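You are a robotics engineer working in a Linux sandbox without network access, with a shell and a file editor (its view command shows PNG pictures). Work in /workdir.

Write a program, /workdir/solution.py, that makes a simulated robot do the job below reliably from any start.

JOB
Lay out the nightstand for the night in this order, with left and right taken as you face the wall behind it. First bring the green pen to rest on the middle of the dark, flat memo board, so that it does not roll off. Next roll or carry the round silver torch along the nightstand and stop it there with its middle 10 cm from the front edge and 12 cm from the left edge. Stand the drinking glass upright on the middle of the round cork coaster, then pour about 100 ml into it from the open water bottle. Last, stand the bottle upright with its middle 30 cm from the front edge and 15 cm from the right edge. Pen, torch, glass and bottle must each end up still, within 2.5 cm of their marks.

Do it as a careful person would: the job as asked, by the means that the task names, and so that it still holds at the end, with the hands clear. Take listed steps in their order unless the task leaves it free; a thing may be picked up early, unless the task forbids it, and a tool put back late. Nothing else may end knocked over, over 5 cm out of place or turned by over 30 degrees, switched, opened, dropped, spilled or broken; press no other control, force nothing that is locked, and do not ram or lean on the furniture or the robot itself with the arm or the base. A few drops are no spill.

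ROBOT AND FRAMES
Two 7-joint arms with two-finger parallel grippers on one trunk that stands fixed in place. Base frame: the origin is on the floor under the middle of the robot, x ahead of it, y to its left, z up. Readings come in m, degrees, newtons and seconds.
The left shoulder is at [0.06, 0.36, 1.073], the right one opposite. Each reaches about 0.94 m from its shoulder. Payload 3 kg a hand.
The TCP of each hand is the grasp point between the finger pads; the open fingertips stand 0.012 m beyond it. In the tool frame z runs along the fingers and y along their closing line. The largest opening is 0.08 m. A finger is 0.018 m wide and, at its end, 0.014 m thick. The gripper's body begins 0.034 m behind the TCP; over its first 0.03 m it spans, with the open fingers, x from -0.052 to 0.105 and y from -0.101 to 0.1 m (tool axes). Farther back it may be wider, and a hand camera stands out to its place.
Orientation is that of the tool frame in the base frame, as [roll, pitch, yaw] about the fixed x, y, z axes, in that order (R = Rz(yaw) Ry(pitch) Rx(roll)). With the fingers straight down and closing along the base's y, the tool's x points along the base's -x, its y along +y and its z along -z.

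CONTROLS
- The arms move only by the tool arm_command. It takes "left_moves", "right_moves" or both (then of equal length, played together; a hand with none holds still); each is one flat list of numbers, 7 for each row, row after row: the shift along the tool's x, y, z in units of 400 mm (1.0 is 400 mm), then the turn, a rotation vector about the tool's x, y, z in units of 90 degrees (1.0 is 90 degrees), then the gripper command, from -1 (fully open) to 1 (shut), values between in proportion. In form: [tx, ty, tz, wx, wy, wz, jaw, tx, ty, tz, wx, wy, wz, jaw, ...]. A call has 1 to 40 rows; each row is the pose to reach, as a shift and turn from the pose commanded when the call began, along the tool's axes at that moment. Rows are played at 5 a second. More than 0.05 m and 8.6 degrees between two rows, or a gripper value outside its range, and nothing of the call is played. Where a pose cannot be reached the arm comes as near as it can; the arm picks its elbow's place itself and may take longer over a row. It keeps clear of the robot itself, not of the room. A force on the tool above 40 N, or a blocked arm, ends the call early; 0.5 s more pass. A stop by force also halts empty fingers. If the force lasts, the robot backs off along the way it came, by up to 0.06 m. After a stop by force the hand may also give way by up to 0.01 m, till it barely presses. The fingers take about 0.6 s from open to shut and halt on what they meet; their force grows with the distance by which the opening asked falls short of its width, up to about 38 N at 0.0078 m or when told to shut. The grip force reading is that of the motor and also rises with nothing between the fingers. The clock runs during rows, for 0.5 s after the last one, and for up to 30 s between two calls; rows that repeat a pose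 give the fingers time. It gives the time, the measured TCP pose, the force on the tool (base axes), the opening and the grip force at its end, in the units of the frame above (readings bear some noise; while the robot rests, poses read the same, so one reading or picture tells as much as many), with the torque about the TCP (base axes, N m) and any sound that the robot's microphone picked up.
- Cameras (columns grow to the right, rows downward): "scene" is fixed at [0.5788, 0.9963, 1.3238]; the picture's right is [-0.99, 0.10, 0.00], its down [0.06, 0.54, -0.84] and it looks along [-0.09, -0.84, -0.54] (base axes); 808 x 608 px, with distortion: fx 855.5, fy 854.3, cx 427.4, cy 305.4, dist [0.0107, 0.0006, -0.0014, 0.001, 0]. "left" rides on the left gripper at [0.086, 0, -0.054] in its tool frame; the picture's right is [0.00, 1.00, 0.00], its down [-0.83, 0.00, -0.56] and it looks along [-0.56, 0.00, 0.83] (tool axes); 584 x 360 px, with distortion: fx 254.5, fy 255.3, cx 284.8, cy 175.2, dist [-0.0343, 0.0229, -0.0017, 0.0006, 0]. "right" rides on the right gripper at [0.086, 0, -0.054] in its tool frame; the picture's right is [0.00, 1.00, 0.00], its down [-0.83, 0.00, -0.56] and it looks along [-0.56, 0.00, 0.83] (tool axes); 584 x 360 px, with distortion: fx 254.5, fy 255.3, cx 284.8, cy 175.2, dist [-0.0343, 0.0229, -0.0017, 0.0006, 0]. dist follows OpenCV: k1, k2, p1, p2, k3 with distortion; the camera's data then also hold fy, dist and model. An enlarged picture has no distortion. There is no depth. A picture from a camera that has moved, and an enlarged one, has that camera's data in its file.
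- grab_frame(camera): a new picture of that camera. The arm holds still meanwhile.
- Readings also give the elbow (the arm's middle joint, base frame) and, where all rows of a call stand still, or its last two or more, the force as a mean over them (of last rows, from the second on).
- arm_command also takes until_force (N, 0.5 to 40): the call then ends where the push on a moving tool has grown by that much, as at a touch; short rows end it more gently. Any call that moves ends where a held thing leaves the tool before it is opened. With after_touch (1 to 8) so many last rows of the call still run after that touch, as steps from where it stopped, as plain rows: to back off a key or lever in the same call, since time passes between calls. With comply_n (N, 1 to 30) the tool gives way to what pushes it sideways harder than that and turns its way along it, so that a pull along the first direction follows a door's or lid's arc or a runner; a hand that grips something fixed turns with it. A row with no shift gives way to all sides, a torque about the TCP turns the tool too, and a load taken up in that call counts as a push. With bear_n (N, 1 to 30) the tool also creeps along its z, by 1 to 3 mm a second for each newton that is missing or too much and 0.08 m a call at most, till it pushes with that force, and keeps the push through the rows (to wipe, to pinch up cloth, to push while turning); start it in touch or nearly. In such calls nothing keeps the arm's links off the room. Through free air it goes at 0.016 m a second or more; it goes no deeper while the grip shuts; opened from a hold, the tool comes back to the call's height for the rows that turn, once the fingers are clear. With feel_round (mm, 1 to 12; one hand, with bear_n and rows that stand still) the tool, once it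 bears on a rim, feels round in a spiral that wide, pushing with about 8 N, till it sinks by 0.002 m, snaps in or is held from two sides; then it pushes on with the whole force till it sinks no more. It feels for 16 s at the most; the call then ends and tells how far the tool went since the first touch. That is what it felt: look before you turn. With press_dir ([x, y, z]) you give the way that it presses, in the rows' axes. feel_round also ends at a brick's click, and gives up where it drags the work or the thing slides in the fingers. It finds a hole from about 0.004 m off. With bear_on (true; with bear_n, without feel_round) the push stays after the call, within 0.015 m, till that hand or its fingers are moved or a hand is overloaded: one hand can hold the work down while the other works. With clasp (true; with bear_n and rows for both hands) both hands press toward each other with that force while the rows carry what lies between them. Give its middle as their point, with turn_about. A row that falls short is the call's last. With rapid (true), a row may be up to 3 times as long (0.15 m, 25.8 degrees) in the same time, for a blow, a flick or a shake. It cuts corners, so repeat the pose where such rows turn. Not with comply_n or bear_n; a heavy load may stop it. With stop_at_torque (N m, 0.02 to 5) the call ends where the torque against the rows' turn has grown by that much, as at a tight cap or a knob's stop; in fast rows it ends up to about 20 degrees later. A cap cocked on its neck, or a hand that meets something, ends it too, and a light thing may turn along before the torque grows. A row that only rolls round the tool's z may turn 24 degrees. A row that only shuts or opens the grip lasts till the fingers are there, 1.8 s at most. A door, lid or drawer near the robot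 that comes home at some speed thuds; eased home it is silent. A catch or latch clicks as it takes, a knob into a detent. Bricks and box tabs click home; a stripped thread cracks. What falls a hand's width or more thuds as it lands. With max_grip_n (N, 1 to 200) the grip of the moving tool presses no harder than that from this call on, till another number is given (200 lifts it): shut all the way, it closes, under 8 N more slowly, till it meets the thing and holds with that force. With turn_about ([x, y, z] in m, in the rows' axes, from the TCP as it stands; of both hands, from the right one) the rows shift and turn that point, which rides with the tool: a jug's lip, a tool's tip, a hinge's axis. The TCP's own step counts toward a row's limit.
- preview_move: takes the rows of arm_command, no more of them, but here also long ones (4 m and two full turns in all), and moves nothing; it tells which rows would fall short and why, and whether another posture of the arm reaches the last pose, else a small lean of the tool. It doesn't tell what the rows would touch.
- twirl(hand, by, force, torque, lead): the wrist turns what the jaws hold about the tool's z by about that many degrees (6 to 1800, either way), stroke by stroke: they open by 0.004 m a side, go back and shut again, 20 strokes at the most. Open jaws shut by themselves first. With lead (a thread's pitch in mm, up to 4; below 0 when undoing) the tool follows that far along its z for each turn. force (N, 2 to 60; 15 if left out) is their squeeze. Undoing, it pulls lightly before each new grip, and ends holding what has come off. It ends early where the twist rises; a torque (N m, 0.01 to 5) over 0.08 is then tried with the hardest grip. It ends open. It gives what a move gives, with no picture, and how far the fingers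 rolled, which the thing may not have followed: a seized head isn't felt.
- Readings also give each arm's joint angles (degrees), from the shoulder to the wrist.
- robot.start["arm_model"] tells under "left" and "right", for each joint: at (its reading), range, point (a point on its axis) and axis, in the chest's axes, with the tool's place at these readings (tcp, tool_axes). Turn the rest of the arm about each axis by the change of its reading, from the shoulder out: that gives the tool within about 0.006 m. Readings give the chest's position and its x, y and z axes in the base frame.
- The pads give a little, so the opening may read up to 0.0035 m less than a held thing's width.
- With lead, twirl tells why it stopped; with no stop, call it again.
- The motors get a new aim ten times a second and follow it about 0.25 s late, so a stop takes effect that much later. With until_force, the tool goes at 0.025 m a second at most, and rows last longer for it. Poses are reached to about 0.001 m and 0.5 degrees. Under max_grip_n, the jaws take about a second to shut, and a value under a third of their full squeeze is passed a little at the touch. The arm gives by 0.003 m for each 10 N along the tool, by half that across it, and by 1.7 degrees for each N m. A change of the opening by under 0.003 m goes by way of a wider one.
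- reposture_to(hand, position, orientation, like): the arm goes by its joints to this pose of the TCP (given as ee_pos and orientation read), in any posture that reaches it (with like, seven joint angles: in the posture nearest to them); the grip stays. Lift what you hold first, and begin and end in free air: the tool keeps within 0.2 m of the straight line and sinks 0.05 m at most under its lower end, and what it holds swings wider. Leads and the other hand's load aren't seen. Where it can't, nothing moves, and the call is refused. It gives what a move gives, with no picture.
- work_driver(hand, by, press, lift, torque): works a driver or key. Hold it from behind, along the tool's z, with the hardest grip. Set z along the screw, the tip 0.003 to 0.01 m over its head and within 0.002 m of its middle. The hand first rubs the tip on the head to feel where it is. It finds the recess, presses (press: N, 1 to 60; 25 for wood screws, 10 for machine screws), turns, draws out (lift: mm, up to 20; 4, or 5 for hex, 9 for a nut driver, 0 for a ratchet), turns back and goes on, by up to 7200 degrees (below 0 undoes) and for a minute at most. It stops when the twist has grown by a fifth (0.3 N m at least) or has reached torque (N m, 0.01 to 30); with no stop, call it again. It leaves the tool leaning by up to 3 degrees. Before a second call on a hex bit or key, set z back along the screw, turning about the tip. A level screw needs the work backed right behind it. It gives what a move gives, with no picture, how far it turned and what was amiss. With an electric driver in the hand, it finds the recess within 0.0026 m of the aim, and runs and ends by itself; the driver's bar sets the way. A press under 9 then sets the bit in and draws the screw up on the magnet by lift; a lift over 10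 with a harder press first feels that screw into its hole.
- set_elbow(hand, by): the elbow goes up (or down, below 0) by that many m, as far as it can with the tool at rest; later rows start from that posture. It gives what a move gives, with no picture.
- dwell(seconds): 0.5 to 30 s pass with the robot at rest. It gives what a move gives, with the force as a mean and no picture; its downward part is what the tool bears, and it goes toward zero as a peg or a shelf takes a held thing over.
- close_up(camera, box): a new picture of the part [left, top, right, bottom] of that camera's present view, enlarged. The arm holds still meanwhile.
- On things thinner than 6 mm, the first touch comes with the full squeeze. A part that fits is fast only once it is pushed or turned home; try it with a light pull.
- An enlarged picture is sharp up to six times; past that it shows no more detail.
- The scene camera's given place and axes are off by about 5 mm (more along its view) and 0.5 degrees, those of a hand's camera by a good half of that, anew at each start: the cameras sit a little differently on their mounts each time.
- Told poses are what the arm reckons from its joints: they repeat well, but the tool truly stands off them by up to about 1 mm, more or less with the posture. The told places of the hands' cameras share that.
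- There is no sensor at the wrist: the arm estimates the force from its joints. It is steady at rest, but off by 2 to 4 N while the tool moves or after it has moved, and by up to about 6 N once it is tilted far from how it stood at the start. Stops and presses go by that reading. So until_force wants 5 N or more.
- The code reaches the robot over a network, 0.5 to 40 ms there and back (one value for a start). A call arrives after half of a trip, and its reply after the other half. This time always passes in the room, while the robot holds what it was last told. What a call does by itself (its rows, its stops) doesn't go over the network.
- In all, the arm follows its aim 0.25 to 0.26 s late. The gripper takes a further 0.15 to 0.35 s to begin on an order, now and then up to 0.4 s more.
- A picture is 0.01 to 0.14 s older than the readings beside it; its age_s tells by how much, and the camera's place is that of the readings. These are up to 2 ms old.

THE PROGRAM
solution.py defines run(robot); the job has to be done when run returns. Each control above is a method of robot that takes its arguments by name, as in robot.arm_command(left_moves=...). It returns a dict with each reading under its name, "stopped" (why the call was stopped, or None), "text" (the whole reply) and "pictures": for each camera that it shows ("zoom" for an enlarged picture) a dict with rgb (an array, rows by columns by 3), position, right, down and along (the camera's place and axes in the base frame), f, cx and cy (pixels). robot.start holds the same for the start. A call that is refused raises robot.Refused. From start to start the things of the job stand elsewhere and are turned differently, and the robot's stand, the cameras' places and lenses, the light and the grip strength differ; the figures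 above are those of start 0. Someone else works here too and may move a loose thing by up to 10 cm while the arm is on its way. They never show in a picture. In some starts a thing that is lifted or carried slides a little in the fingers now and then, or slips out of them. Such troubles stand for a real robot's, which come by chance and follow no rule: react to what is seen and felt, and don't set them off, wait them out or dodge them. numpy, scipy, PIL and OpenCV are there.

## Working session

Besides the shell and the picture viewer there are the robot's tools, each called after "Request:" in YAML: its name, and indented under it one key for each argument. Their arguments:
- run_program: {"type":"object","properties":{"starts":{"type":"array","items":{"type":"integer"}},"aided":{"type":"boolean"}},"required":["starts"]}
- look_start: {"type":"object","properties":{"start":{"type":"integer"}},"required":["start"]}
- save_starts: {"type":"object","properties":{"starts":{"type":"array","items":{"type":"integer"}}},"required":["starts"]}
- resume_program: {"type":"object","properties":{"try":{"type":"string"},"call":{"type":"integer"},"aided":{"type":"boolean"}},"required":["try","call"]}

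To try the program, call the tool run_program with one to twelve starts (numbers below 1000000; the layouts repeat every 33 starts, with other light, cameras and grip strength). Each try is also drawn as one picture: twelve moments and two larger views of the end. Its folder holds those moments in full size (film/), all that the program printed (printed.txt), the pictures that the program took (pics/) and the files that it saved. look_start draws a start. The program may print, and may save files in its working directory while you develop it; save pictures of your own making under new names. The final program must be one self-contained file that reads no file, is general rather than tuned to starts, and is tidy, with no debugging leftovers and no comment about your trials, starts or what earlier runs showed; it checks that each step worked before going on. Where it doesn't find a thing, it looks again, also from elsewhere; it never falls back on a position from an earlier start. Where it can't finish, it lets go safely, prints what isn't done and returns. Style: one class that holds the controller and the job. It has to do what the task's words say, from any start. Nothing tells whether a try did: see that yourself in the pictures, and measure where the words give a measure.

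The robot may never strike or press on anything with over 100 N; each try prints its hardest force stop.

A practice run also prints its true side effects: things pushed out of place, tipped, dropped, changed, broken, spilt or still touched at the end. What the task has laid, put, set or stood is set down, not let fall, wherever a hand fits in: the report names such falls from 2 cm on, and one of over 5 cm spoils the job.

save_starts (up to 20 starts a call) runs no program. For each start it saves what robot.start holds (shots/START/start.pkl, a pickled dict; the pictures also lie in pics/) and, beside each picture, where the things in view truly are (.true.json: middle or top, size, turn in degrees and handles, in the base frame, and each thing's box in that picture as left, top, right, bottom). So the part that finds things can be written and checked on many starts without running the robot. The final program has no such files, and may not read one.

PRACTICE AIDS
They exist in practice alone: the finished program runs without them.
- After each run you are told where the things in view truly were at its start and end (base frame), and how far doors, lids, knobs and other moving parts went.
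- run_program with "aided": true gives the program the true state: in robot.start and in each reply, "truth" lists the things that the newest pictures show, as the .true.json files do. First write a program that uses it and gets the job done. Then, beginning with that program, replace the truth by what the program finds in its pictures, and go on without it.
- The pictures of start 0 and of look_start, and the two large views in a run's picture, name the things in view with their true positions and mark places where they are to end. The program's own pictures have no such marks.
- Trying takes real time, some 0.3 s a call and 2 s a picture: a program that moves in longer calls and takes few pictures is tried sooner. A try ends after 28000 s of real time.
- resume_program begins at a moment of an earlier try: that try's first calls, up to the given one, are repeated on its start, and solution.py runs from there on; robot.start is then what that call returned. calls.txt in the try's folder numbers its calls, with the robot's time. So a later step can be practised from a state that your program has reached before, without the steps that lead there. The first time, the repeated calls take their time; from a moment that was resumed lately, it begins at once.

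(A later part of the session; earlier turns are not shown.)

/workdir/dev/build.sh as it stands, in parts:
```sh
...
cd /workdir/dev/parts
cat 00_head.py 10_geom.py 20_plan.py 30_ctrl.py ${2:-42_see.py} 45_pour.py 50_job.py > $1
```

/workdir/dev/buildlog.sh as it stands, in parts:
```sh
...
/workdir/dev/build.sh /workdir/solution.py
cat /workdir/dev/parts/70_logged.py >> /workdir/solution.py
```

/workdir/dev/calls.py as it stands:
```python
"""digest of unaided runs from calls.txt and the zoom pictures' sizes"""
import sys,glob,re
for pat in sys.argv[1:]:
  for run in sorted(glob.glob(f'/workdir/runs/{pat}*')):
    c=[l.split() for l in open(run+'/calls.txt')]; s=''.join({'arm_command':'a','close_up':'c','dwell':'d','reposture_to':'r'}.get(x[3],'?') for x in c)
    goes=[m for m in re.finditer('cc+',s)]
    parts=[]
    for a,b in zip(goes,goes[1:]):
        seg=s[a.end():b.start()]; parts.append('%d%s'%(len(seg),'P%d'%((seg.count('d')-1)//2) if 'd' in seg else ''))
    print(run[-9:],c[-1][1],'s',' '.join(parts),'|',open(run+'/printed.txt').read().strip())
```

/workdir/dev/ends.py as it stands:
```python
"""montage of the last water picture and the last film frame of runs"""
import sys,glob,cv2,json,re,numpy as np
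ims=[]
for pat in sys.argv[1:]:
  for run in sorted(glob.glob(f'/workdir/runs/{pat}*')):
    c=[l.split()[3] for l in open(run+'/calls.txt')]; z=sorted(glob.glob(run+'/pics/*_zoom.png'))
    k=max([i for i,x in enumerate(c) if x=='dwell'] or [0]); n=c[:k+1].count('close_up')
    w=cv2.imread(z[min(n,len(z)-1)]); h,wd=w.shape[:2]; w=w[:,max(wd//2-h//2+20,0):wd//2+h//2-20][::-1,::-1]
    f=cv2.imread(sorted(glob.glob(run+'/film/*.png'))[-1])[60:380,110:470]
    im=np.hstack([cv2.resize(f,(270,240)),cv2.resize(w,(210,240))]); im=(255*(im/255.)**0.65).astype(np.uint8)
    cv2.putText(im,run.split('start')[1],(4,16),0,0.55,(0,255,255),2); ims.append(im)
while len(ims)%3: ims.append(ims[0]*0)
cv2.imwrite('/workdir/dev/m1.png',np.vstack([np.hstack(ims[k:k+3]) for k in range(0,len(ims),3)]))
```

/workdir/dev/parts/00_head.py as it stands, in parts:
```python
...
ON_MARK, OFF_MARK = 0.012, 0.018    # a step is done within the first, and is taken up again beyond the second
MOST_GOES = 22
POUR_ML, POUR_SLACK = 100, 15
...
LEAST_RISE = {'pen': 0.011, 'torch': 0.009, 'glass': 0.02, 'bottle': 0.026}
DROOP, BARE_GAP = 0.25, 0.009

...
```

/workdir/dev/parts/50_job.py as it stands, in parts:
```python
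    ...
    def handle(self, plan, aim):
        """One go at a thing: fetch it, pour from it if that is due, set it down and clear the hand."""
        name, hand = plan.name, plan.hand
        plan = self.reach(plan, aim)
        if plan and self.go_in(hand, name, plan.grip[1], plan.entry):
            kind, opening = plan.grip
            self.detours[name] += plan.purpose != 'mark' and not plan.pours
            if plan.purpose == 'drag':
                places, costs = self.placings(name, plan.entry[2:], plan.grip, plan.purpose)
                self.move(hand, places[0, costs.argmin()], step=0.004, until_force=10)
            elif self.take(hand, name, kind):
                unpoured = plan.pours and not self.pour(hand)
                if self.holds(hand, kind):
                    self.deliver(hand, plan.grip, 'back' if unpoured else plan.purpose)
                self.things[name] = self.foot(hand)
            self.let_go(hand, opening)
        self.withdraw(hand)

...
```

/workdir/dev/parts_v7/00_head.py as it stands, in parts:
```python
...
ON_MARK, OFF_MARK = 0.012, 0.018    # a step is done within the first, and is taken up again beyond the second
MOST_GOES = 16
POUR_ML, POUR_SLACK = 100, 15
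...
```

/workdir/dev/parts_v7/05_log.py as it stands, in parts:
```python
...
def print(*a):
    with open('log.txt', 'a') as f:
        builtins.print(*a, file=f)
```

```bash
cd /workdir && python3 - <<'P'
def sub(p,a,b):
    p='/workdir/dev/parts/'+p; s=open(p).read()
    if b in s: return
    assert s.count(a)==1,(p,a,s.count(a)); open(p,'w').write(s.replace(a,b))
sub('00_head.py','DROOP, BARE_GAP = 0.25, 0.005','DROOP, BARE_GAP = 0.25, 0.009')
sub('00_head.py','MOST_GOES = 16','MOST_GOES = 22')
sub('50_job.py',"self.detours[name] += plan.purpose != 'mark'\n","self.detours[name] += plan.purpose != 'mark' and not plan.pours\n")
P
sh dev/final.sh && awk 'length>120' solution.py; grep -n "DEV\|pickle\|open(\|truth" solution.py; python3 -c "
import importlib.util as u; s=u.spec_from_file_location('s','solution.py'); m=u.module_from_spec(s); s.loader.exec_module(m); print('ok')"; cp solution.py dev/final_v5.py; diff dev/final_v4.py solution.py
```

```text
ok
36c36
< MOST_GOES = 16
---
> MOST_GOES = 22
40a41
> LEG = 0.024    # how far a bottle that is held by its body is carried between two looks at it
94c95,96
< # may droop as well, and goes higher by a share of the distance from its middle to the grip.
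---
> # may droop as well, and goes higher by a share of the distance from its middle to the grip. One that is seen to have
> # slid has less hold to spare, and goes lower by as much, down to a bare gap.
96c98
< DROOP = 0.25
---
> DROOP, BARE_GAP = 0.25, 0.009
136a139
>         self.sunk = 0.0
553c556,557
<         least = LEAST_RISE[name] + DROOP * (name in LYING) * np.linalg.norm(grasp[:2] - self.things[name][:2])
---
>         least = (max(LEAST_RISE[name] - self.sunk, BARE_GAP)
>                  + DROOP * (name in LYING) * np.linalg.norm(grasp[:2] - self.things[name][:2]))
1031d1034
<         self.held = 'bottle', self.shifted(self.held[1], self.slide(hand) * (0, 0, -1))
1063c1066
<             self.held = name, self.pose[hand]
---
>             self.held, self.sunk = (name, self.pose[hand]), 0.0
1085,1086c1088,1108
<         return (self.move(hand, way[1], step=0.005) and self.move(hand, way[2:], step=0.014, turn=5)
<                 and self.holds(hand, kind))
---
>         if not self.move(hand, way[1], step=0.005):
>             return False
>         if kind == 'body':
>             return all(self.carry_leg(hand, end) for end in self.sampled(way[1:], LEG, 10))
>         return self.holds(hand, kind) and self.move(hand, way[2:], step=0.014, turn=5) and self.holds(hand, kind)
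> 
>     def carry_leg(self, hand, end):
>         """Takes the bottle a short way on; tells whether it still sits as it did. One that slides down is caught by
>         its shoulder, and dragging would topple it: the hand goes back over its foot, stands it there and opens."""
>         (name, grasp), start = self.held, self.pose[hand]
>         moved = self.move(hand, end, step=LEG / 2, turn=5, exact=False)
>         if self.holds(hand, 'body'):
>             sunk = -self.slide(hand)[2]
>             if sunk < MOST_SLIDE:
>                 return moved
>             self.held, self.sunk = (name, self.shifted(grasp, (0, 0, sunk))), self.sunk + sunk
>         elif self.state[hand + '_gripper_width'] > SHUT:
>             self.move(hand, (start + self.pose[hand]) / 2, step=0.004)
>             self.set_down(hand, grasp[2])
>             self.set_jaws(hand, WIDE)
>         return False
1090,1091c1112
<         name, grasp = self.held
<         height = grasp[2]
---
>         height = self.held[1][2]
1092a1114
>             name, grasp = self.held
1097c1119,1122
<                 if not self.carry(hand, grip[0], plan[0]) or purpose != 'mark' or name not in RESTS_ON:
---
>                 arrived = self.carry(hand, grip[0], plan[0])
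>                 if self.held[1][2] > grasp[2]:    # it has slid, and needs a new way
>                     continue
>                 if not arrived or purpose != 'mark' or name not in RESTS_ON:
1106d1130
<         self.things[name] = self.foot(hand)
1114c1138
<             self.detours[name] += plan.purpose != 'mark'
---
>             self.detours[name] += plan.purpose != 'mark' and not plan.pours
1121a1146
>                 self.things[name] = self.foot(hand)
```

Request:
run_program:
  starts: [50029,50032,50035,50038,50041,50044,50047,50050,50053,50056,50059]

```text
start 50029: the program ran to its end; ended at 235 s after 163 calls; force stops 0; side effects: none; picture: runs/045_start50029/film.png
truly, at the start (base frame, m): pen middle [0.524, 0.089, 0.555], turned -90.0 degrees; memo board middle [0.54, -0.15, 0.554], turned 0.0 degrees; torch middle [0.445, -0.006, 0.572], turned -90.0 degrees; nightstand top top [0.59, 0.027, 0.55], turned -90.0 degrees; tumbler middle [0.68, -0.09, 0.596], turned -90.0 degrees; coaster middle [0.595, 0.027, 0.553], turned 178.0 degrees; water bottle middle [0.767, -0.03, 0.637], turned -87.0 degrees; do-not-disturb switch middle [0.792, 0.196, 0.823], turned to -3.5 degrees (shut -4.0, open 4.0); make-up-room switch middle [0.792, 0.162, 0.823], turned to -3.5 degrees (shut -4.0, open 4.0); left lamp switch middle [0.792, 0.11, 0.823], turned to -3.5 degrees (shut -4.0, open 4.0); right lamp switch middle [0.792, 0.076, 0.823], turned to -3.5 degrees (shut -4.0, open 4.0); master switch middle [0.792, 0.007, 0.823], turned to 3.5 degrees (shut -4.0, open 4.0); telephone handset middle [0.681, 0.211, 0.602], turned -90.0 degrees; telephone key 4 middle [0.663, 0.164, 0.587], slid to -0.0 (shut 0.0, open 0.002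); telephone key 7 middle [0.646, 0.164, 0.585], slid to -0.0 (shut 0.0, open 0.002); telephone key 1 middle [0.681, 0.164, 0.589], slid to -0.0 (shut 0.0, open 0.002)
truly, at the end (base frame, m): pen middle [0.537, -0.152, 0.562], turned -105.0 degrees; memo board middle [0.54, -0.15, 0.554], turned 0.0 degrees; torch middle [0.487, 0.182, 0.572], turned -60.0 degrees; nightstand top top [0.59, 0.027, 0.55], turned -90.0 degrees; tumbler middle [0.595, 0.03, 0.602], turned -106.0 degrees; coaster middle [0.595, 0.027, 0.553], turned 178.0 degrees; water bottle middle [0.689, -0.099, 0.637], turned -116.0 degrees; do-not-disturb switch middle [0.792, 0.196, 0.823], turned to -3.5 degrees (shut -4.0, open 4.0); make-up-room switch middle [0.792, 0.162, 0.823], turned to -3.5 degrees (shut -4.0, open 4.0); left lamp switch middle [0.792, 0.11, 0.823], turned to -3.5 degrees (shut -4.0, open 4.0); tote bag middle [0.486, -0.588, 0.724]; right lamp switch middle [0.792, 0.076, 0.823], turned to -3.5 degrees (shut -4.0, open 4.0); master switch middle [0.792, 0.007, 0.823], turned to 3.5 degrees (shut -4.0, open 4.0); left pillow middle [0.684, 0.608, 0.721]
truly, parts that move: do-not-disturb switch turns from -4 (shut) to 4 (open) degrees: -3.5 at the start, -3.5 to -3.5 on the way, -3.5 at the end; make-up-room switch turns from -4 (shut) to 4 (open) degrees: -3.5 at the start, -3.5 to -3.5 on the way, -3.5 at the end; left lamp switch turns from -4 (shut) to 4 (open) degrees: -3.5 at the start, -3.5 to -3.5 on the way, -3.5 at the end; right lamp switch turns from -4 (shut) to 4 (open) degrees: -3.5 at the start, -3.5 to -3.5 on the way, -3.5 at the end; master switch turns from -4 (shut) to 4 (open) degrees: 3.5 at the start, 3.5 to 3.5 on the way, 3.5 at the end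; telephone key 4 slides from 0 (shut) to 2 (open) mm: -0 at the start, -0 to -0 on the way, -0 at the end; telephone key 7 slides from 0 (shut) to 2 (open) mm: -0 at the start, -0 to -0 on the way, -0 at the end; telephone key 1 slides from 0 (shut) to 2 (open) mm: -0 at the start, -0 to -0 on the way, -0 at the end
Done; the glass holds about 106 ml.

start 50032: the program ran to its end; ended at 280 s after 171 calls; force stops 0; side effects: none; picture: runs/045_start50032/film.png
truly, at the start (base frame, m): pen middle [0.561, 0.13, 0.555], turned -90.0 degrees; memo board middle [0.59, -0.1, 0.554], turned 0.0 degrees; torch middle [0.489, -0.081, 0.572], turned -90.0 degrees; nightstand top top [0.64, 0.077, 0.55], turned -90.0 degrees; tumbler middle [0.714, -0.068, 0.596], turned -68.0 degrees; coaster middle [0.673, 0.063, 0.553], turned 168.0 degrees; water bottle middle [0.794, 0.03, 0.637], turned 81.0 degrees; do-not-disturb switch middle [0.842, 0.246, 0.823], turned to -3.5 degrees (shut -4.0, open 4.0); make-up-room switch middle [0.842, 0.212, 0.823], turned to -3.5 degrees (shut -4.0, open 4.0); left lamp switch middle [0.842, 0.16, 0.823], turned to -3.5 degrees (shut -4.0, open 4.0); right lamp switch middle [0.842, 0.126, 0.823], turned to -3.5 degrees (shut -4.0, open 4.0); telephone handset middle [0.731, 0.261, 0.602], turned -90.0 degrees; master switch middle [0.842, 0.057, 0.823], turned to 3.5 degrees (shut -4.0, open 4.0); telephone redial key middle [0.656, 0.211, 0.581], slid to -0.0 (shut 0.0, open 0.002); telephone key star middle [0.678, 0.214, 0.583], slid to -0.0 (shut 0.0, open 0.002); telephone key 7 middle [0.696, 0.214, 0.585], slid to -0.0 (shut 0.0, open 0.002)
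truly, at the end (base frame, m): pen middle [0.588, -0.1, 0.562], turned -120.0 degrees; memo board middle [0.59, -0.1, 0.554], turned 0.0 degrees; torch middle [0.539, 0.232, 0.572], turned -61.0 degrees; nightstand top top [0.64, 0.077, 0.55], turned -90.0 degrees; tumbler middle [0.671, 0.065, 0.602], turned -53.0 degrees; coaster middle [0.673, 0.063, 0.553], turned 168.0 degrees; water bottle middle [0.739, -0.05, 0.637], turned 51.0 degrees; do-not-disturb switch middle [0.842, 0.246, 0.823], turned to -3.5 degrees (shut -4.0, open 4.0); make-up-room switch middle [0.842, 0.212, 0.823], turned to -3.5 degrees (shut -4.0, open 4.0); left lamp switch middle [0.842, 0.16, 0.823], turned to -3.5 degrees (shut -4.0, open 4.0); tote bag middle [0.536, -0.538, 0.724]; right lamp switch middle [0.842, 0.126, 0.823], turned to -3.5 degrees (shut -4.0, open 4.0); master switch middle [0.842, 0.057, 0.823], turned to 3.5 degrees (shut -4.0, open 4.0); left pillow middle [0.734, 0.658, 0.721]
truly, parts that move: do-not-disturb switch turns from -4 (shut) to 4 (open) degrees: -3.5 at the start, -3.5 to -3.5 on the way, -3.5 at the end; make-up-room switch turns from -4 (shut) to 4 (open) degrees: -3.5 at the start, -3.5 to -3.5 on the way, -3.5 at the end; left lamp switch turns from -4 (shut) to 4 (open) degrees: -3.5 at the start, -3.5 to -3.5 on the way, -3.5 at the end; right lamp switch turns from -4 (shut) to 4 (open) degrees: -3.5 at the start, -3.5 to -3.5 on the way, -3.5 at the end; master switch turns from -4 (shut) to 4 (open) degrees: 3.5 at the start, 3.5 to 3.5 on the way, 3.5 at the end; telephone redial key slides from 0 (shut) to 2 (open) mm: -0 at the start, -0 to -0 on the way, -0 at the end; telephone key star slides from 0 (shut) to 2 (open) mm: -0 at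 the start, -0 to -0 on the way, -0 at the end; telephone key 7 slides from 0 (shut) to 2 (open) mm: -0 at the start, -0 to -0 on the way, -0 at the end
Done; the glass holds about 103 ml.

start 50035: the program ran to its end; ended at 233 s after 167 calls; force stops 0; side effects: none; picture: runs/045_start50035/film.png
truly, at the start (base frame, m): pen middle [0.479, 0.247, 0.555], turned -90.0 degrees; memo board middle [0.54, -0.1, 0.554], turned 0.0 degrees; torch middle [0.444, -0.081, 0.572], turned -90.0 degrees; nightstand top top [0.59, 0.076, 0.55], turned -90.0 degrees; tumbler middle [0.756, -0.026, 0.596], turned -173.0 degrees; coaster middle [0.59, 0.06, 0.553], turned -90.0 degrees; water bottle middle [0.744, 0.072, 0.637], turned -111.0 degrees; make-up-room switch middle [0.792, 0.212, 0.823], turned to -3.5 degrees (shut -4.0, open 4.0); do-not-disturb switch middle [0.792, 0.246, 0.823], turned to -3.5 degrees (shut -4.0, open 4.0); left lamp switch middle [0.792, 0.16, 0.823], turned to -3.5 degrees (shut -4.0, open 4.0); right lamp switch middle [0.792, 0.126, 0.823], turned to -3.5 degrees (shut -4.0, open 4.0); master switch middle [0.792, 0.057, 0.823], turned to 3.5 degrees (shut -4.0, open 4.0); telephone redial key middle [0.606, 0.211, 0.581], slid to -0.0 (shut 0.0, open 0.002); telephone key star middle [0.628, 0.214, 0.583], slid to -0.0 (shut 0.0, open 0.002); telephone key 0 middle [0.628, 0.195, 0.583], slid to -0.0 (shut 0.0, open 0.002); telephone handset middle [0.682, 0.261, 0.602], turned -90.0 degrees
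truly, at the end (base frame, m): pen middle [0.539, -0.101, 0.562], turned -105.0 degrees; memo board middle [0.54, -0.1, 0.554], turned 0.0 degrees; torch middle [0.491, 0.23, 0.572], turned -60.0 degrees; nightstand top top [0.59, 0.076, 0.55], turned -90.0 degrees; tumbler middle [0.592, 0.062, 0.602], turned 175.0 degrees; coaster middle [0.59, 0.06, 0.553], turned -90.0 degrees; water bottle middle [0.69, -0.051, 0.637], turned -111.0 degrees; do-not-disturb switch middle [0.792, 0.246, 0.823], turned to -3.5 degrees (shut -4.0, open 4.0); make-up-room switch middle [0.792, 0.212, 0.823], turned to -3.5 degrees (shut -4.0, open 4.0); left lamp switch middle [0.792, 0.16, 0.823], turned to -3.5 degrees (shut -4.0, open 4.0); tote bag middle [0.485, -0.538, 0.724]; right lamp switch middle [0.792, 0.126, 0.823], turned to -3.5 degrees (shut -4.0, open 4.0); master switch middle [0.792, 0.057, 0.823], turned to 3.5 degrees (shut -4.0, open 4.0); left pillow middle [0.684, 0.658, 0.721]
truly, parts that move: make-up-room switch turns from -4 (shut) to 4 (open) degrees: -3.5 at the start, -3.5 to -3.5 on the way, -3.5 at the end; do-not-disturb switch turns from -4 (shut) to 4 (open) degrees: -3.5 at the start, -3.5 to -3.5 on the way, -3.5 at the end; left lamp switch turns from -4 (shut) to 4 (open) degrees: -3.5 at the start, -3.5 to -3.5 on the way, -3.5 at the end; right lamp switch turns from -4 (shut) to 4 (open) degrees: -3.5 at the start, -3.5 to -3.5 on the way, -3.5 at the end; master switch turns from -4 (shut) to 4 (open) degrees: 3.5 at the start, 3.5 to 3.5 on the way, 3.5 at the end; telephone redial key slides from 0 (shut) to 2 (open) mm: -0 at the start, -0 to -0 on the way, -0 at the end; telephone key star slides from 0 (shut) to 2 (open) mm: -0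 at the start, -0 to -0 on the way, -0 at the end; telephone key 0 slides from 0 (shut) to 2 (open) mm: -0 at the start, -0 to -0 on the way, -0 at the end
Done; the glass holds about 103 ml.

start 50038: the program ran to its end; ended at 234 s after 161 calls; force stops 0; side effects: none; picture: runs/045_start50038/film.png
truly, at the start (base frame, m): pen middle [0.482, 0.16, 0.555], turned -90.0 degrees; memo board middle [0.54, -0.2, 0.554], turned 0.0 degrees; torch middle [0.438, -0.124, 0.572], turned -90.0 degrees; nightstand top top [0.59, -0.023, 0.55], turned -90.0 degrees; tumbler middle [0.681, -0.164, 0.596], turned 83.0 degrees; coaster middle [0.59, -0.04, 0.553], turned -90.0 degrees; water bottle middle [0.747, -0.037, 0.637], turned -33.0 degrees; do-not-disturb switch middle [0.792, 0.146, 0.823], turned to -3.5 degrees (shut -4.0, open 4.0); make-up-room switch middle [0.792, 0.112, 0.823], turned to -3.5 degrees (shut -4.0, open 4.0); left lamp switch middle [0.792, 0.06, 0.823], turned to -3.5 degrees (shut -4.0, open 4.0); right lamp switch middle [0.792, 0.026, 0.823], turned to -3.5 degrees (shut -4.0, open 4.0); tote bag middle [0.486, -0.638, 0.724]; master switch middle [0.792, -0.043, 0.823], turned to 3.5 degrees (shut -4.0, open 4.0); near pillow middle [0.713, -0.593, 0.695]; telephone handset middle [0.681, 0.161, 0.602], turned -90.0 degrees; telephone key star middle [0.628, 0.114, 0.583], slid to -0.0 (shut 0.0, open 0.002)
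truly, at the end (base frame, m): pen middle [0.539, -0.202, 0.562], turned -90.0 degrees; memo board middle [0.54, -0.2, 0.554], turned 0.0 degrees; torch middle [0.49, 0.132, 0.572], turned -60.0 degrees; nightstand top top [0.59, -0.023, 0.55], turned -90.0 degrees; tumbler middle [0.588, -0.041, 0.602], turned 99.0 degrees; coaster middle [0.59, -0.04, 0.553], turned -90.0 degrees; water bottle middle [0.688, -0.148, 0.637], turned -33.0 degrees; do-not-disturb switch middle [0.792, 0.146, 0.823], turned to -3.5 degrees (shut -4.0, open 4.0); make-up-room switch middle [0.792, 0.112, 0.823], turned to -3.5 degrees (shut -4.0, open 4.0); left lamp switch middle [0.792, 0.06, 0.823], turned to -3.5 degrees (shut -4.0, open 4.0); right lamp switch middle [0.792, 0.026, 0.823], turned to -3.5 degrees (shut -4.0, open 4.0); tote bag middle [0.486, -0.638, 0.724]; master switch middle [0.792, -0.043, 0.823], turned to 3.5 degrees (shut -4.0, open 4.0); left pillow middle [0.684, 0.558, 0.721]
truly, parts that move: do-not-disturb switch turns from -4 (shut) to 4 (open) degrees: -3.5 at the start, -3.5 to -3.5 on the way, -3.5 at the end; make-up-room switch turns from -4 (shut) to 4 (open) degrees: -3.5 at the start, -3.5 to -3.5 on the way, -3.5 at the end; left lamp switch turns from -4 (shut) to 4 (open) degrees: -3.5 at the start, -3.5 to -3.5 on the way, -3.5 at the end; right lamp switch turns from -4 (shut) to 4 (open) degrees: -3.5 at the start, -3.5 to -3.5 on the way, -3.5 at the end; master switch turns from -4 (shut) to 4 (open) degrees: 3.5 at the start, 3.5 to 3.5 on the way, 3.5 at the end; telephone key star slides from 0 (shut) to 2 (open) mm: -0 at the start, -0 to -0 on the way, -0 at the end; telephone redial key slides from 0 (shut) to 2 (open) mm: -0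 at the start, -0 to -0 on the way, -0 at the end; telephone speaker key slides from 0 (shut) to 2 (open) mm: -0 at the start, -0 to -0 on the way, -0 at the end
Done; the glass holds about 101 ml.

start 50041: the program ran to its end; ended at 336 s after 209 calls; force stops 0; side effects: none; picture: runs/045_start50041/film.png
truly, at the start (base frame, m): pen middle [0.523, 0.151, 0.555], turned -90.0 degrees; memo board middle [0.59, -0.15, 0.554], turned 0.0 degrees; torch middle [0.483, -0.176, 0.572], turned -90.0 degrees; nightstand top top [0.64, 0.027, 0.55], turned -90.0 degrees; tumbler middle [0.77, -0.066, 0.596], turned 0.0 degrees; coaster middle [0.64, 0.01, 0.553], turned -90.0 degrees; water bottle middle [0.803, 0.026, 0.637], turned 108.0 degrees; do-not-disturb switch middle [0.842, 0.196, 0.823], turned to -3.5 degrees (shut -4.0, open 4.0); make-up-room switch middle [0.842, 0.162, 0.823], turned to -3.5 degrees (shut -4.0, open 4.0); left lamp switch middle [0.842, 0.11, 0.823], turned to -3.5 degrees (shut -4.0, open 4.0); right lamp switch middle [0.842, 0.076, 0.823], turned to -3.5 degrees (shut -4.0, open 4.0); telephone redial key middle [0.656, 0.161, 0.581], slid to -0.0 (shut 0.0, open 0.002); telephone speaker key middle [0.656, 0.124, 0.581], slid to -0.0 (shut 0.0, open 0.002); telephone key star middle [0.678, 0.164, 0.583], slid to -0.0 (shut 0.0, open 0.002); telephone key 0 middle [0.678, 0.146, 0.583], slid to -0.0 (shut 0.0, open 0.002); telephone key hash middle [0.678, 0.127, 0.583], slid to -0.0 (shut 0.0, open 0.002)
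truly, at the end (base frame, m): pen middle [0.589, -0.15, 0.562], turned -90.0 degrees; memo board middle [0.59, -0.15, 0.554], turned 0.0 degrees; torch middle [0.539, 0.183, 0.572], turned -60.0 degrees; nightstand top top [0.64, 0.027, 0.55], turned -90.0 degrees; tumbler middle [0.639, 0.015, 0.602], turned -13.0 degrees; coaster middle [0.64, 0.01, 0.553], turned -90.0 degrees; water bottle middle [0.74, -0.101, 0.637], turned 123.0 degrees; do-not-disturb switch middle [0.842, 0.196, 0.823], turned to -3.5 degrees (shut -4.0, open 4.0); make-up-room switch middle [0.842, 0.162, 0.823], turned to -3.5 degrees (shut -4.0, open 4.0); left lamp switch middle [0.842, 0.11, 0.823], turned to -3.5 degrees (shut -4.0, open 4.0); tote bag middle [0.536, -0.588, 0.724]; right lamp switch middle [0.842, 0.076, 0.823], turned to -3.5 degrees (shut -4.0, open 4.0); master switch middle [0.842, 0.007, 0.823], turned to 3.5 degrees (shut -4.0, open 4.0); left pillow middle [0.734, 0.608, 0.721]
truly, parts that move: do-not-disturb switch turns from -4 (shut) to 4 (open) degrees: -3.5 at the start, -3.5 to -3.5 on the way, -3.5 at the end; make-up-room switch turns from -4 (shut) to 4 (open) degrees: -3.5 at the start, -3.5 to -3.5 on the way, -3.5 at the end; left lamp switch turns from -4 (shut) to 4 (open) degrees: -3.5 at the start, -3.5 to -3.5 on the way, -3.5 at the end; right lamp switch turns from -4 (shut) to 4 (open) degrees: -3.5 at the start, -3.5 to -3.5 on the way, -3.5 at the end; telephone redial key slides from 0 (shut) to 2 (open) mm: -0 at the start, -0 to -0 on the way, -0 at the end; telephone speaker key slides from 0 (shut) to 2 (open) mm: -0 at the start, -0 to -0 on the way, -0 at the end; telephone key star slides from 0 (shut) to 2 (open) mm: -0 at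 the start, -0 to -0 on the way, -0 at the end; telephone key 0 slides from 0 (shut) to 2 (open) mm: -0 at the start, -0 to -0 on the way, -0 at the end
Done; the glass holds about 100 ml.

start 50044: the program ran to its end; ended at 273 s after 175 calls; force stops 0; side effects: none; picture: runs/045_start50044/film.png
truly, at the start (base frame, m): pen middle [0.463, 0.202, 0.555], turned -90.0 degrees; memo board middle [0.59, -0.15, 0.554], turned 0.0 degrees; torch middle [0.478, -0.185, 0.572], turned -90.0 degrees; nightstand top top [0.64, 0.027, 0.55], turned -90.0 degrees; tumbler middle [0.73, -0.09, 0.596], turned -90.0 degrees; coaster middle [0.64, 0.01, 0.553], turned -90.0 degrees; water bottle middle [0.782, 0.023, 0.637], turned -143.0 degrees; do-not-disturb switch middle [0.842, 0.196, 0.823], turned to -3.5 degrees (shut -4.0, open 4.0); make-up-room switch middle [0.842, 0.162, 0.823], turned to -3.5 degrees (shut -4.0, open 4.0); master switch middle [0.842, 0.007, 0.823], turned to 3.5 degrees (shut -4.0, open 4.0); left lamp switch middle [0.842, 0.11, 0.823], turned to -3.5 degrees (shut -4.0, open 4.0); right lamp switch middle [0.842, 0.076, 0.823], turned to -3.5 degrees (shut -4.0, open 4.0); lid middle [0.81, -0.17, 0.557], turned -90.0 degrees; near pillow middle [0.763, -0.543, 0.695]; tote bag middle [0.536, -0.588, 0.724]; telephone handset middle [0.731, 0.211, 0.602], turned -90.0 degrees
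truly, at the end (base frame, m): pen middle [0.582, -0.148, 0.562], turned -105.0 degrees; memo board middle [0.59, -0.15, 0.554], turned 0.0 degrees; torch middle [0.538, 0.183, 0.572], turned -61.0 degrees; nightstand top top [0.64, 0.027, 0.55], turned -90.0 degrees; tumbler middle [0.639, 0.011, 0.602], turned -109.0 degrees; coaster middle [0.64, 0.01, 0.553], turned -90.0 degrees; water bottle middle [0.741, -0.1, 0.637], turned -153.0 degrees; do-not-disturb switch middle [0.842, 0.196, 0.823], turned to -3.5 degrees (shut -4.0, open 4.0); make-up-room switch middle [0.842, 0.162, 0.823], turned to -3.5 degrees (shut -4.0, open 4.0); left lamp switch middle [0.842, 0.11, 0.823], turned to -3.5 degrees (shut -4.0, open 4.0); right lamp switch middle [0.842, 0.076, 0.823], turned to -3.5 degrees (shut -4.0, open 4.0); tote bag middle [0.536, -0.588, 0.724]; master switch middle [0.842, 0.007, 0.823], turned to 3.5 degrees (shut -4.0, open 4.0); left pillow middle [0.734, 0.608, 0.721]
truly, parts that move: do-not-disturb switch turns from -4 (shut) to 4 (open) degrees: -3.5 at the start, -3.5 to -3.5 on the way, -3.5 at the end; make-up-room switch turns from -4 (shut) to 4 (open) degrees: -3.5 at the start, -3.5 to -3.5 on the way, -3.5 at the end; master switch turns from -4 (shut) to 4 (open) degrees: 3.5 at the start, 3.5 to 3.5 on the way, 3.5 at the end; left lamp switch turns from -4 (shut) to 4 (open) degrees: -3.5 at the start, -3.5 to -3.5 on the way, -3.5 at the end; right lamp switch turns from -4 (shut) to 4 (open) degrees: -3.5 at the start, -3.5 to -3.5 on the way, -3.5 at the end; telephone redial key slides from 0 (shut) to 2 (open) mm: -0 at the start, -0 to -0 on the way, -0 at the end; telephone speaker key slides from 0 (shut) to 2 (open) mm: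 -0 at the start, -0 to -0 on the way, -0 at the end; telephone key star slides from 0 (shut) to 2 (open) mm: -0 at the start, -0 to -0 on the way, -0 at the end
Done; the glass holds about 98 ml.

start 50047: the program ran to its end; ended at 276 s after 173 calls; force stops 0; side effects: none; picture: runs/045_start50047/film.png
truly, at the start (base frame, m): pen middle [0.494, 0.191, 0.555], turned -90.0 degrees; memo board middle [0.54, -0.1, 0.554], turned 0.0 degrees; torch middle [0.434, -0.133, 0.572], turned -90.0 degrees; nightstand top top [0.59, 0.076, 0.55], turned -90.0 degrees; tumbler middle [0.647, -0.094, 0.596], turned -90.0 degrees; coaster middle [0.59, 0.06, 0.553], turned -90.0 degrees; water bottle middle [0.688, 0.06, 0.637], turned 3.0 degrees; left lamp switch middle [0.792, 0.16, 0.823], turned to -3.5 degrees (shut -4.0, open 4.0); make-up-room switch middle [0.792, 0.212, 0.823], turned to -3.5 degrees (shut -4.0, open 4.0); right lamp switch middle [0.792, 0.126, 0.823], turned to -3.5 degrees (shut -4.0, open 4.0); do-not-disturb switch middle [0.792, 0.246, 0.823], turned to -3.5 degrees (shut -4.0, open 4.0); master switch middle [0.792, 0.057, 0.823], turned to 3.5 degrees (shut -4.0, open 4.0); tote bag middle [0.485, -0.538, 0.724]; telephone speaker key middle [0.606, 0.174, 0.581], slid to -0.0 (shut 0.0, open 0.002); telephone redial key middle [0.606, 0.211, 0.581], slid to -0.0 (shut 0.0, open 0.002); telephone key hash middle [0.628, 0.177, 0.583], slid to -0.0 (shut 0.0, open 0.002)
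truly, at the end (base frame, m): pen middle [0.539, -0.099, 0.562], turned -135.0 degrees; memo board middle [0.54, -0.1, 0.554], turned 0.0 degrees; torch middle [0.489, 0.233, 0.572], turned -61.0 degrees; nightstand top top [0.59, 0.076, 0.55], turned -90.0 degrees; tumbler middle [0.589, 0.057, 0.602], turned -70.0 degrees; coaster middle [0.59, 0.06, 0.553], turned -90.0 degrees; water bottle middle [0.69, -0.05, 0.637], turned 21.0 degrees; do-not-disturb switch middle [0.792, 0.246, 0.823], turned to -3.5 degrees (shut -4.0, open 4.0); make-up-room switch middle [0.792, 0.212, 0.823], turned to -3.5 degrees (shut -4.0, open 4.0); left lamp switch middle [0.792, 0.16, 0.823], turned to -3.5 degrees (shut -4.0, open 4.0); tote bag middle [0.485, -0.538, 0.724]; right lamp switch middle [0.792, 0.126, 0.823], turned to -3.5 degrees (shut -4.0, open 4.0); master switch middle [0.792, 0.057, 0.823], turned to 3.5 degrees (shut -4.0, open 4.0); left pillow middle [0.684, 0.658, 0.721]
truly, parts that move: left lamp switch turns from -4 (shut) to 4 (open) degrees: -3.5 at the start, -3.5 to -3.5 on the way, -3.5 at the end; make-up-room switch turns from -4 (shut) to 4 (open) degrees: -3.5 at the start, -3.5 to -3.5 on the way, -3.5 at the end; right lamp switch turns from -4 (shut) to 4 (open) degrees: -3.5 at the start, -3.5 to -3.5 on the way, -3.5 at the end; do-not-disturb switch turns from -4 (shut) to 4 (open) degrees: -3.5 at the start, -3.5 to -3.5 on the way, -3.5 at the end; master switch turns from -4 (shut) to 4 (open) degrees: 3.5 at the start, 3.5 to 3.5 on the way, 3.5 at the end; telephone speaker key slides from 0 (shut) to 2 (open) mm: -0 at the start, -0 to -0 on the way, -0 at the end; telephone redial key slides from 0 (shut) to 2 (open) mm: -0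 at the start, -0 to -0 on the way, -0 at the end; telephone key hash slides from 0 (shut) to 2 (open) mm: -0 at the start, -0 to -0 on the way, -0 at the end
Done; the glass holds about 100 ml.

start 50050: the program ran to its end; ended at 271 s after 174 calls; force stops 0; side effects: none; picture: runs/045_start50050/film.png
truly, at the start (base frame, m): pen middle [0.538, 0.239, 0.555], turned -90.0 degrees; memo board middle [0.59, -0.15, 0.554], turned 0.0 degrees; torch middle [0.494, 0.063, 0.572], turned -90.0 degrees; nightstand top top [0.64, 0.026, 0.55], turned -90.0 degrees; tumbler middle [0.724, -0.146, 0.596], turned -68.0 degrees; coaster middle [0.64, 0.01, 0.553], turned -90.0 degrees; water bottle middle [0.751, 0.01, 0.637], turned 46.0 degrees; make-up-room switch middle [0.842, 0.162, 0.823], turned to -3.5 degrees (shut -4.0, open 4.0); do-not-disturb switch middle [0.842, 0.196, 0.823], turned to -3.5 degrees (shut -4.0, open 4.0); left lamp switch middle [0.842, 0.11, 0.823], turned to -3.5 degrees (shut -4.0, open 4.0); right lamp switch middle [0.842, 0.076, 0.823], turned to -3.5 degrees (shut -4.0, open 4.0); telephone redial key middle [0.656, 0.161, 0.581], slid to -0.0 (shut 0.0, open 0.002); telephone speaker key middle [0.656, 0.124, 0.581], slid to -0.0 (shut 0.0, open 0.002); telephone key star middle [0.678, 0.164, 0.583], slid to -0.0 (shut 0.0, open 0.002); telephone key 0 middle [0.678, 0.145, 0.583], slid to -0.0 (shut 0.0, open 0.002); telephone key hash middle [0.678, 0.127, 0.583], slid to -0.0 (shut 0.0, open 0.002)
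truly, at the end (base frame, m): pen middle [0.591, -0.152, 0.563], turned -61.0 degrees; memo board middle [0.59, -0.151, 0.554], turned 0.0 degrees; torch middle [0.54, 0.179, 0.572], turned -60.0 degrees; nightstand top top [0.64, 0.026, 0.55], turned -90.0 degrees; tumbler middle [0.638, 0.008, 0.602], turned -53.0 degrees; coaster middle [0.64, 0.01, 0.553], turned -90.0 degrees; water bottle middle [0.738, -0.1, 0.637], turned 75.0 degrees; do-not-disturb switch middle [0.842, 0.196, 0.823], turned to -3.5 degrees (shut -4.0, open 4.0); make-up-room switch middle [0.842, 0.162, 0.823], turned to -3.5 degrees (shut -4.0, open 4.0); left lamp switch middle [0.842, 0.11, 0.823], turned to -3.5 degrees (shut -4.0, open 4.0); right lamp switch middle [0.842, 0.076, 0.823], turned to -3.5 degrees (shut -4.0, open 4.0); tote bag middle [0.535, -0.588, 0.724]; master switch middle [0.842, 0.007, 0.823], turned to 3.5 degrees (shut -4.0, open 4.0); left pillow middle [0.734, 0.608, 0.721]
truly, parts that move: make-up-room switch turns from -4 (shut) to 4 (open) degrees: -3.5 at the start, -3.5 to -3.5 on the way, -3.5 at the end; do-not-disturb switch turns from -4 (shut) to 4 (open) degrees: -3.5 at the start, -3.5 to -3.5 on the way, -3.5 at the end; left lamp switch turns from -4 (shut) to 4 (open) degrees: -3.5 at the start, -3.5 to -3.5 on the way, -3.5 at the end; right lamp switch turns from -4 (shut) to 4 (open) degrees: -3.5 at the start, -3.5 to -3.5 on the way, -3.5 at the end; telephone redial key slides from 0 (shut) to 2 (open) mm: -0 at the start, -0 to -0 on the way, -0 at the end; telephone speaker key slides from 0 (shut) to 2 (open) mm: -0 at the start, -0 to -0 on the way, -0 at the end; telephone key star slides from 0 (shut) to 2 (open) mm: -0 at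 the start, -0 to -0 on the way, -0 at the end; telephone key 0 slides from 0 (shut) to 2 (open) mm: -0 at the start, -0 to -0 on the way, -0 at the end
Done; the glass holds about 100 ml.

start 50053: the program ran to its end; ended at 280 s after 184 calls; force stops 0; side effects: none; picture: runs/045_start50053/film.png
truly, at the start (base frame, m): pen middle [0.425, 0.173, 0.555], turned -90.0 degrees; memo board middle [0.54, -0.15, 0.554], turned 0.0 degrees; torch middle [0.42, -0.153, 0.572], turned -90.0 degrees; nightstand top top [0.59, 0.027, 0.55], turned -90.0 degrees; tumbler middle [0.743, -0.008, 0.596], turned -178.0 degrees; coaster middle [0.444, 0.012, 0.553], turned -95.0 degrees; water bottle middle [0.77, -0.095, 0.637], turned 179.0 degrees; do-not-disturb switch middle [0.792, 0.196, 0.823], turned to -3.5 degrees (shut -4.0, open 4.0); make-up-room switch middle [0.792, 0.162, 0.823], turned to -3.5 degrees (shut -4.0, open 4.0); left lamp switch middle [0.792, 0.11, 0.823], turned to -3.5 degrees (shut -4.0, open 4.0); telephone handset middle [0.681, 0.211, 0.602], turned -90.0 degrees; telephone key star middle [0.628, 0.164, 0.583], slid to -0.0 (shut 0.0, open 0.002); telephone redial key middle [0.606, 0.161, 0.581], slid to -0.0 (shut 0.0, open 0.002); telephone key 7 middle [0.646, 0.164, 0.585], slid to -0.0 (shut 0.0, open 0.002); telephone key 4 middle [0.663, 0.164, 0.587], slid to -0.0 (shut 0.0, open 0.002); handset cord middle [0.611, 0.273, 0.557]
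truly, at the end (base frame, m): pen middle [0.538, -0.149, 0.562], turned -90.0 degrees; memo board middle [0.54, -0.15, 0.554], turned 0.0 degrees; torch middle [0.488, 0.182, 0.572], turned -61.0 degrees; nightstand top top [0.59, 0.027, 0.55], turned -90.0 degrees; tumbler middle [0.444, 0.011, 0.602], turned -162.0 degrees; coaster middle [0.444, 0.012, 0.553], turned -95.0 degrees; water bottle middle [0.688, -0.1, 0.637], turned 180.0 degrees; do-not-disturb switch middle [0.792, 0.196, 0.823], turned to -3.5 degrees (shut -4.0, open 4.0); make-up-room switch middle [0.792, 0.162, 0.823], turned to -3.5 degrees (shut -4.0, open 4.0); left lamp switch middle [0.792, 0.11, 0.823], turned to -3.5 degrees (shut -4.0, open 4.0); tote bag middle [0.486, -0.588, 0.724]; right lamp switch middle [0.792, 0.076, 0.823], turned to -3.5 degrees (shut -4.0, open 4.0); master switch middle [0.792, 0.007, 0.823], turned to 3.5 degrees (shut -4.0, open 4.0); left pillow middle [0.684, 0.608, 0.721]
truly, parts that move: do-not-disturb switch turns from -4 (shut) to 4 (open) degrees: -3.5 at the start, -3.5 to -3.5 on the way, -3.5 at the end; make-up-room switch turns from -4 (shut) to 4 (open) degrees: -3.5 at the start, -3.5 to -3.5 on the way, -3.5 at the end; left lamp switch turns from -4 (shut) to 4 (open) degrees: -3.5 at the start, -3.5 to -3.5 on the way, -3.5 at the end; telephone key star slides from 0 (shut) to 2 (open) mm: -0 at the start, -0 to -0 on the way, -0 at the end; telephone redial key slides from 0 (shut) to 2 (open) mm: -0 at the start, -0 to -0 on the way, -0 at the end; telephone key 7 slides from 0 (shut) to 2 (open) mm: -0 at the start, -0 to -0 on the way, -0 at the end; telephone key 4 slides from 0 (shut) to 2 (open) mm: -0 at the start, -0 to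 -0 on the way, -0 at the end; master switch turns from -4 (shut) to 4 (open) degrees: 3.5 at the start, 3.5 to 3.5 on the way, 3.5 at the end
Done; the glass holds about 100 ml.

start 50056: the program ran to its end; ended at 283 s after 179 calls; force stops 0; side effects: none; picture: runs/045_start50056/film.png
truly, at the start (base frame, m): pen middle [0.454, 0.033, 0.555], turned -90.0 degrees; memo board middle [0.49, -0.15, 0.554], turned 0.0 degrees; torch middle [0.39, -0.092, 0.572], turned -90.0 degrees; nightstand top top [0.54, 0.027, 0.55], turned -90.0 degrees; tumbler middle [0.709, -0.093, 0.596], turned 1.0 degrees; coaster middle [0.54, 0.01, 0.553], turned -90.0 degrees; water bottle middle [0.687, 0.011, 0.637], turned -81.0 degrees; make-up-room switch middle [0.742, 0.162, 0.823], turned to -3.5 degrees (shut -4.0, open 4.0); do-not-disturb switch middle [0.742, 0.196, 0.823], turned to -3.5 degrees (shut -4.0, open 4.0); left lamp switch middle [0.742, 0.11, 0.823], turned to -3.5 degrees (shut -4.0, open 4.0); right lamp switch middle [0.742, 0.076, 0.823], turned to -3.5 degrees (shut -4.0, open 4.0); master switch middle [0.742, 0.007, 0.823], turned to 3.5 degrees (shut -4.0, open 4.0); tote bag middle [0.436, -0.588, 0.724]; near pillow middle [0.663, -0.543, 0.695]; telephone handset middle [0.631, 0.211, 0.602], turned -90.0 degrees; telephone key 7 middle [0.596, 0.164, 0.585], slid to -0.0 (shut 0.0, open 0.002)
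truly, at the end (base frame, m): pen middle [0.489, -0.149, 0.562], turned -90.0 degrees; memo board middle [0.49, -0.15, 0.554], turned 0.0 degrees; torch middle [0.439, 0.181, 0.572], turned -61.0 degrees; nightstand top top [0.54, 0.027, 0.55], turned -90.0 degrees; tumbler middle [0.543, 0.012, 0.602], turned -54.0 degrees; coaster middle [0.54, 0.01, 0.553], turned -90.0 degrees; water bottle middle [0.639, -0.1, 0.637], turned -67.0 degrees; do-not-disturb switch middle [0.742, 0.196, 0.823], turned to -3.5 degrees (shut -4.0, open 4.0); make-up-room switch middle [0.742, 0.162, 0.823], turned to -3.5 degrees (shut -4.0, open 4.0); left lamp switch middle [0.742, 0.11, 0.823], turned to -3.5 degrees (shut -4.0, open 4.0); tote bag middle [0.436, -0.588, 0.724]; right lamp switch middle [0.742, 0.076, 0.823], turned to -3.5 degrees (shut -4.0, open 4.0); master switch middle [0.742, 0.007, 0.823], turned to 3.5 degrees (shut -4.0, open 4.0); left pillow middle [0.634, 0.608, 0.721]
truly, parts that move: make-up-room switch turns from -4 (shut) to 4 (open) degrees: -3.5 at the start, -3.5 to -3.5 on the way, -3.5 at the end; do-not-disturb switch turns from -4 (shut) to 4 (open) degrees: -3.5 at the start, -3.5 to -3.5 on the way, -3.5 at the end; left lamp switch turns from -4 (shut) to 4 (open) degrees: -3.5 at the start, -3.5 to -3.5 on the way, -3.5 at the end; right lamp switch turns from -4 (shut) to 4 (open) degrees: -3.5 at the start, -3.5 to -3.5 on the way, -3.5 at the end; master switch turns from -4 (shut) to 4 (open) degrees: 3.5 at the start, 3.5 to 3.5 on the way, 3.5 at the end; telephone key 7 slides from 0 (shut) to 2 (open) mm: -0 at the start, -0 to -0 on the way, -0 at the end; telephone redial key slides from 0 (shut) to 2 (open) mm: -0 at the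 start, -0 to -0 on the way, -0 at the end; telephone speaker key slides from 0 (shut) to 2 (open) mm: -0 at the start, -0 to -0 on the way, -0 at the end
Done; the glass holds about 100 ml.

start 50059: the program ran to its end; ended at 278 s after 185 calls; force stops 0; side effects: none; picture: runs/045_start50059/film.png
truly, at the start (base frame, m): pen middle [0.541, 0.233, 0.555], turned -90.0 degrees; memo board middle [0.54, -0.15, 0.554], turned 0.0 degrees; torch middle [0.422, 0.035, 0.572], turned -90.0 degrees; nightstand top top [0.59, 0.027, 0.55], turned -90.0 degrees; tumbler middle [0.654, -0.102, 0.596], turned 91.0 degrees; coaster middle [0.59, 0.01, 0.553], turned -90.0 degrees; water bottle middle [0.748, 0.035, 0.637], turned 158.0 degrees; make-up-room switch middle [0.792, 0.162, 0.823], turned to -3.5 degrees (shut -4.0, open 4.0); do-not-disturb switch middle [0.792, 0.196, 0.823], turned to -3.5 degrees (shut -4.0, open 4.0); left lamp switch middle [0.792, 0.11, 0.823], turned to -3.5 degrees (shut -4.0, open 4.0); right lamp switch middle [0.792, 0.076, 0.823], turned to -3.5 degrees (shut -4.0, open 4.0); master switch middle [0.792, 0.007, 0.823], turned to 3.5 degrees (shut -4.0, open 4.0); telephone redial key middle [0.606, 0.161, 0.581], slid to -0.0 (shut 0.0, open 0.002); telephone speaker key middle [0.606, 0.124, 0.581], slid to -0.0 (shut 0.0, open 0.002); telephone key star middle [0.628, 0.164, 0.583], slid to -0.0 (shut 0.0, open 0.002); telephone key 0 middle [0.628, 0.146, 0.583], slid to -0.0 (shut 0.0, open 0.002)
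truly, at the end (base frame, m): pen middle [0.54, -0.149, 0.562], turned -120.0 degrees; memo board middle [0.54, -0.15, 0.554], turned 0.0 degrees; torch middle [0.491, 0.182, 0.572], turned -60.0 degrees; nightstand top top [0.59, 0.027, 0.55], turned -90.0 degrees; tumbler middle [0.589, 0.013, 0.602], turned 91.0 degrees; coaster middle [0.59, 0.01, 0.553], turned -90.0 degrees; water bottle middle [0.691, -0.1, 0.637], turned 147.0 degrees; do-not-disturb switch middle [0.792, 0.196, 0.823], turned to -3.5 degrees (shut -4.0, open 4.0); make-up-room switch middle [0.792, 0.162, 0.823], turned to -3.5 degrees (shut -4.0, open 4.0); left lamp switch middle [0.792, 0.11, 0.823], turned to -3.5 degrees (shut -4.0, open 4.0); right lamp switch middle [0.792, 0.076, 0.823], turned to -3.5 degrees (shut -4.0, open 4.0); tote bag middle [0.486, -0.588, 0.724]; master switch middle [0.792, 0.007, 0.823], turned to 3.5 degrees (shut -4.0, open 4.0); left pillow middle [0.684, 0.608, 0.721]
truly, parts that move: make-up-room switch turns from -4 (shut) to 4 (open) degrees: -3.5 at the start, -3.5 to -3.5 on the way, -3.5 at the end; do-not-disturb switch turns from -4 (shut) to 4 (open) degrees: -3.5 at the start, -3.5 to -3.5 on the way, -3.5 at the end; left lamp switch turns from -4 (shut) to 4 (open) degrees: -3.5 at the start, -3.5 to -3.5 on the way, -3.5 at the end; right lamp switch turns from -4 (shut) to 4 (open) degrees: -3.5 at the start, -3.5 to -3.5 on the way, -3.5 at the end; master switch turns from -4 (shut) to 4 (open) degrees: 3.5 at the start, 3.5 to 3.5 on the way, 3.5 at the end; telephone redial key slides from 0 (shut) to 2 (open) mm: -0 at the start, -0 to -0 on the way, -0 at the end; telephone speaker key slides from 0 (shut) to 2 (open) mm: -0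 at the start, -0 to -0 on the way, -0 at the end; telephone key star slides from 0 (shut) to 2 (open) mm: -0 at the start, -0 to -0 on the way, -0 at the end
Done; the glass holds about 101 ml.
```

```bash
cd /workdir && cmp solution.py dev/final_v5.py && echo same && python3 dev/calls.py 045_ && python3 dev/ends.py 045_
```

```text
same
tart50029 234.9 s 2 19 18 18 33 55P5 | Done; the glass holds about 106 ml.
tart50032 279.9 s 2 19 5 19 18 19 22 45P4 | Done; the glass holds about 103 ml.
tart50035 233.2 s 2 19 21 20 37 50P4 | Done; the glass holds about 103 ml.
tart50038 234.1 s 2 20 17 19 35 50P4 | Done; the glass holds about 101 ml.
tart50041 336.4 s 2 21 20 17 18 20 11 25 51P4 | Done; the glass holds about 100 ml.
tart50044 272.8 s 2 19 19 20 17 25 53P4 | Done; the glass holds about 98 ml.
tart50047 275.7 s 2 20 21 18 18 25 49P4 | Done; the glass holds about 100 ml.
tart50050 270.9 s 2 20 18 20 19 25 50P4 | Done; the glass holds about 100 ml.
tart50053 280.2 s 2 20 18 20 17 30 57P4 | Done; the glass holds about 100 ml.
tart50056 283.4 s 2 18 2 22 19 22 21 51P4 | Done; the glass holds about 100 ml.
tart50059 278.1 s 2 14 19 18 20 37 55P5 | Done; the glass holds about 101 ml.
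```

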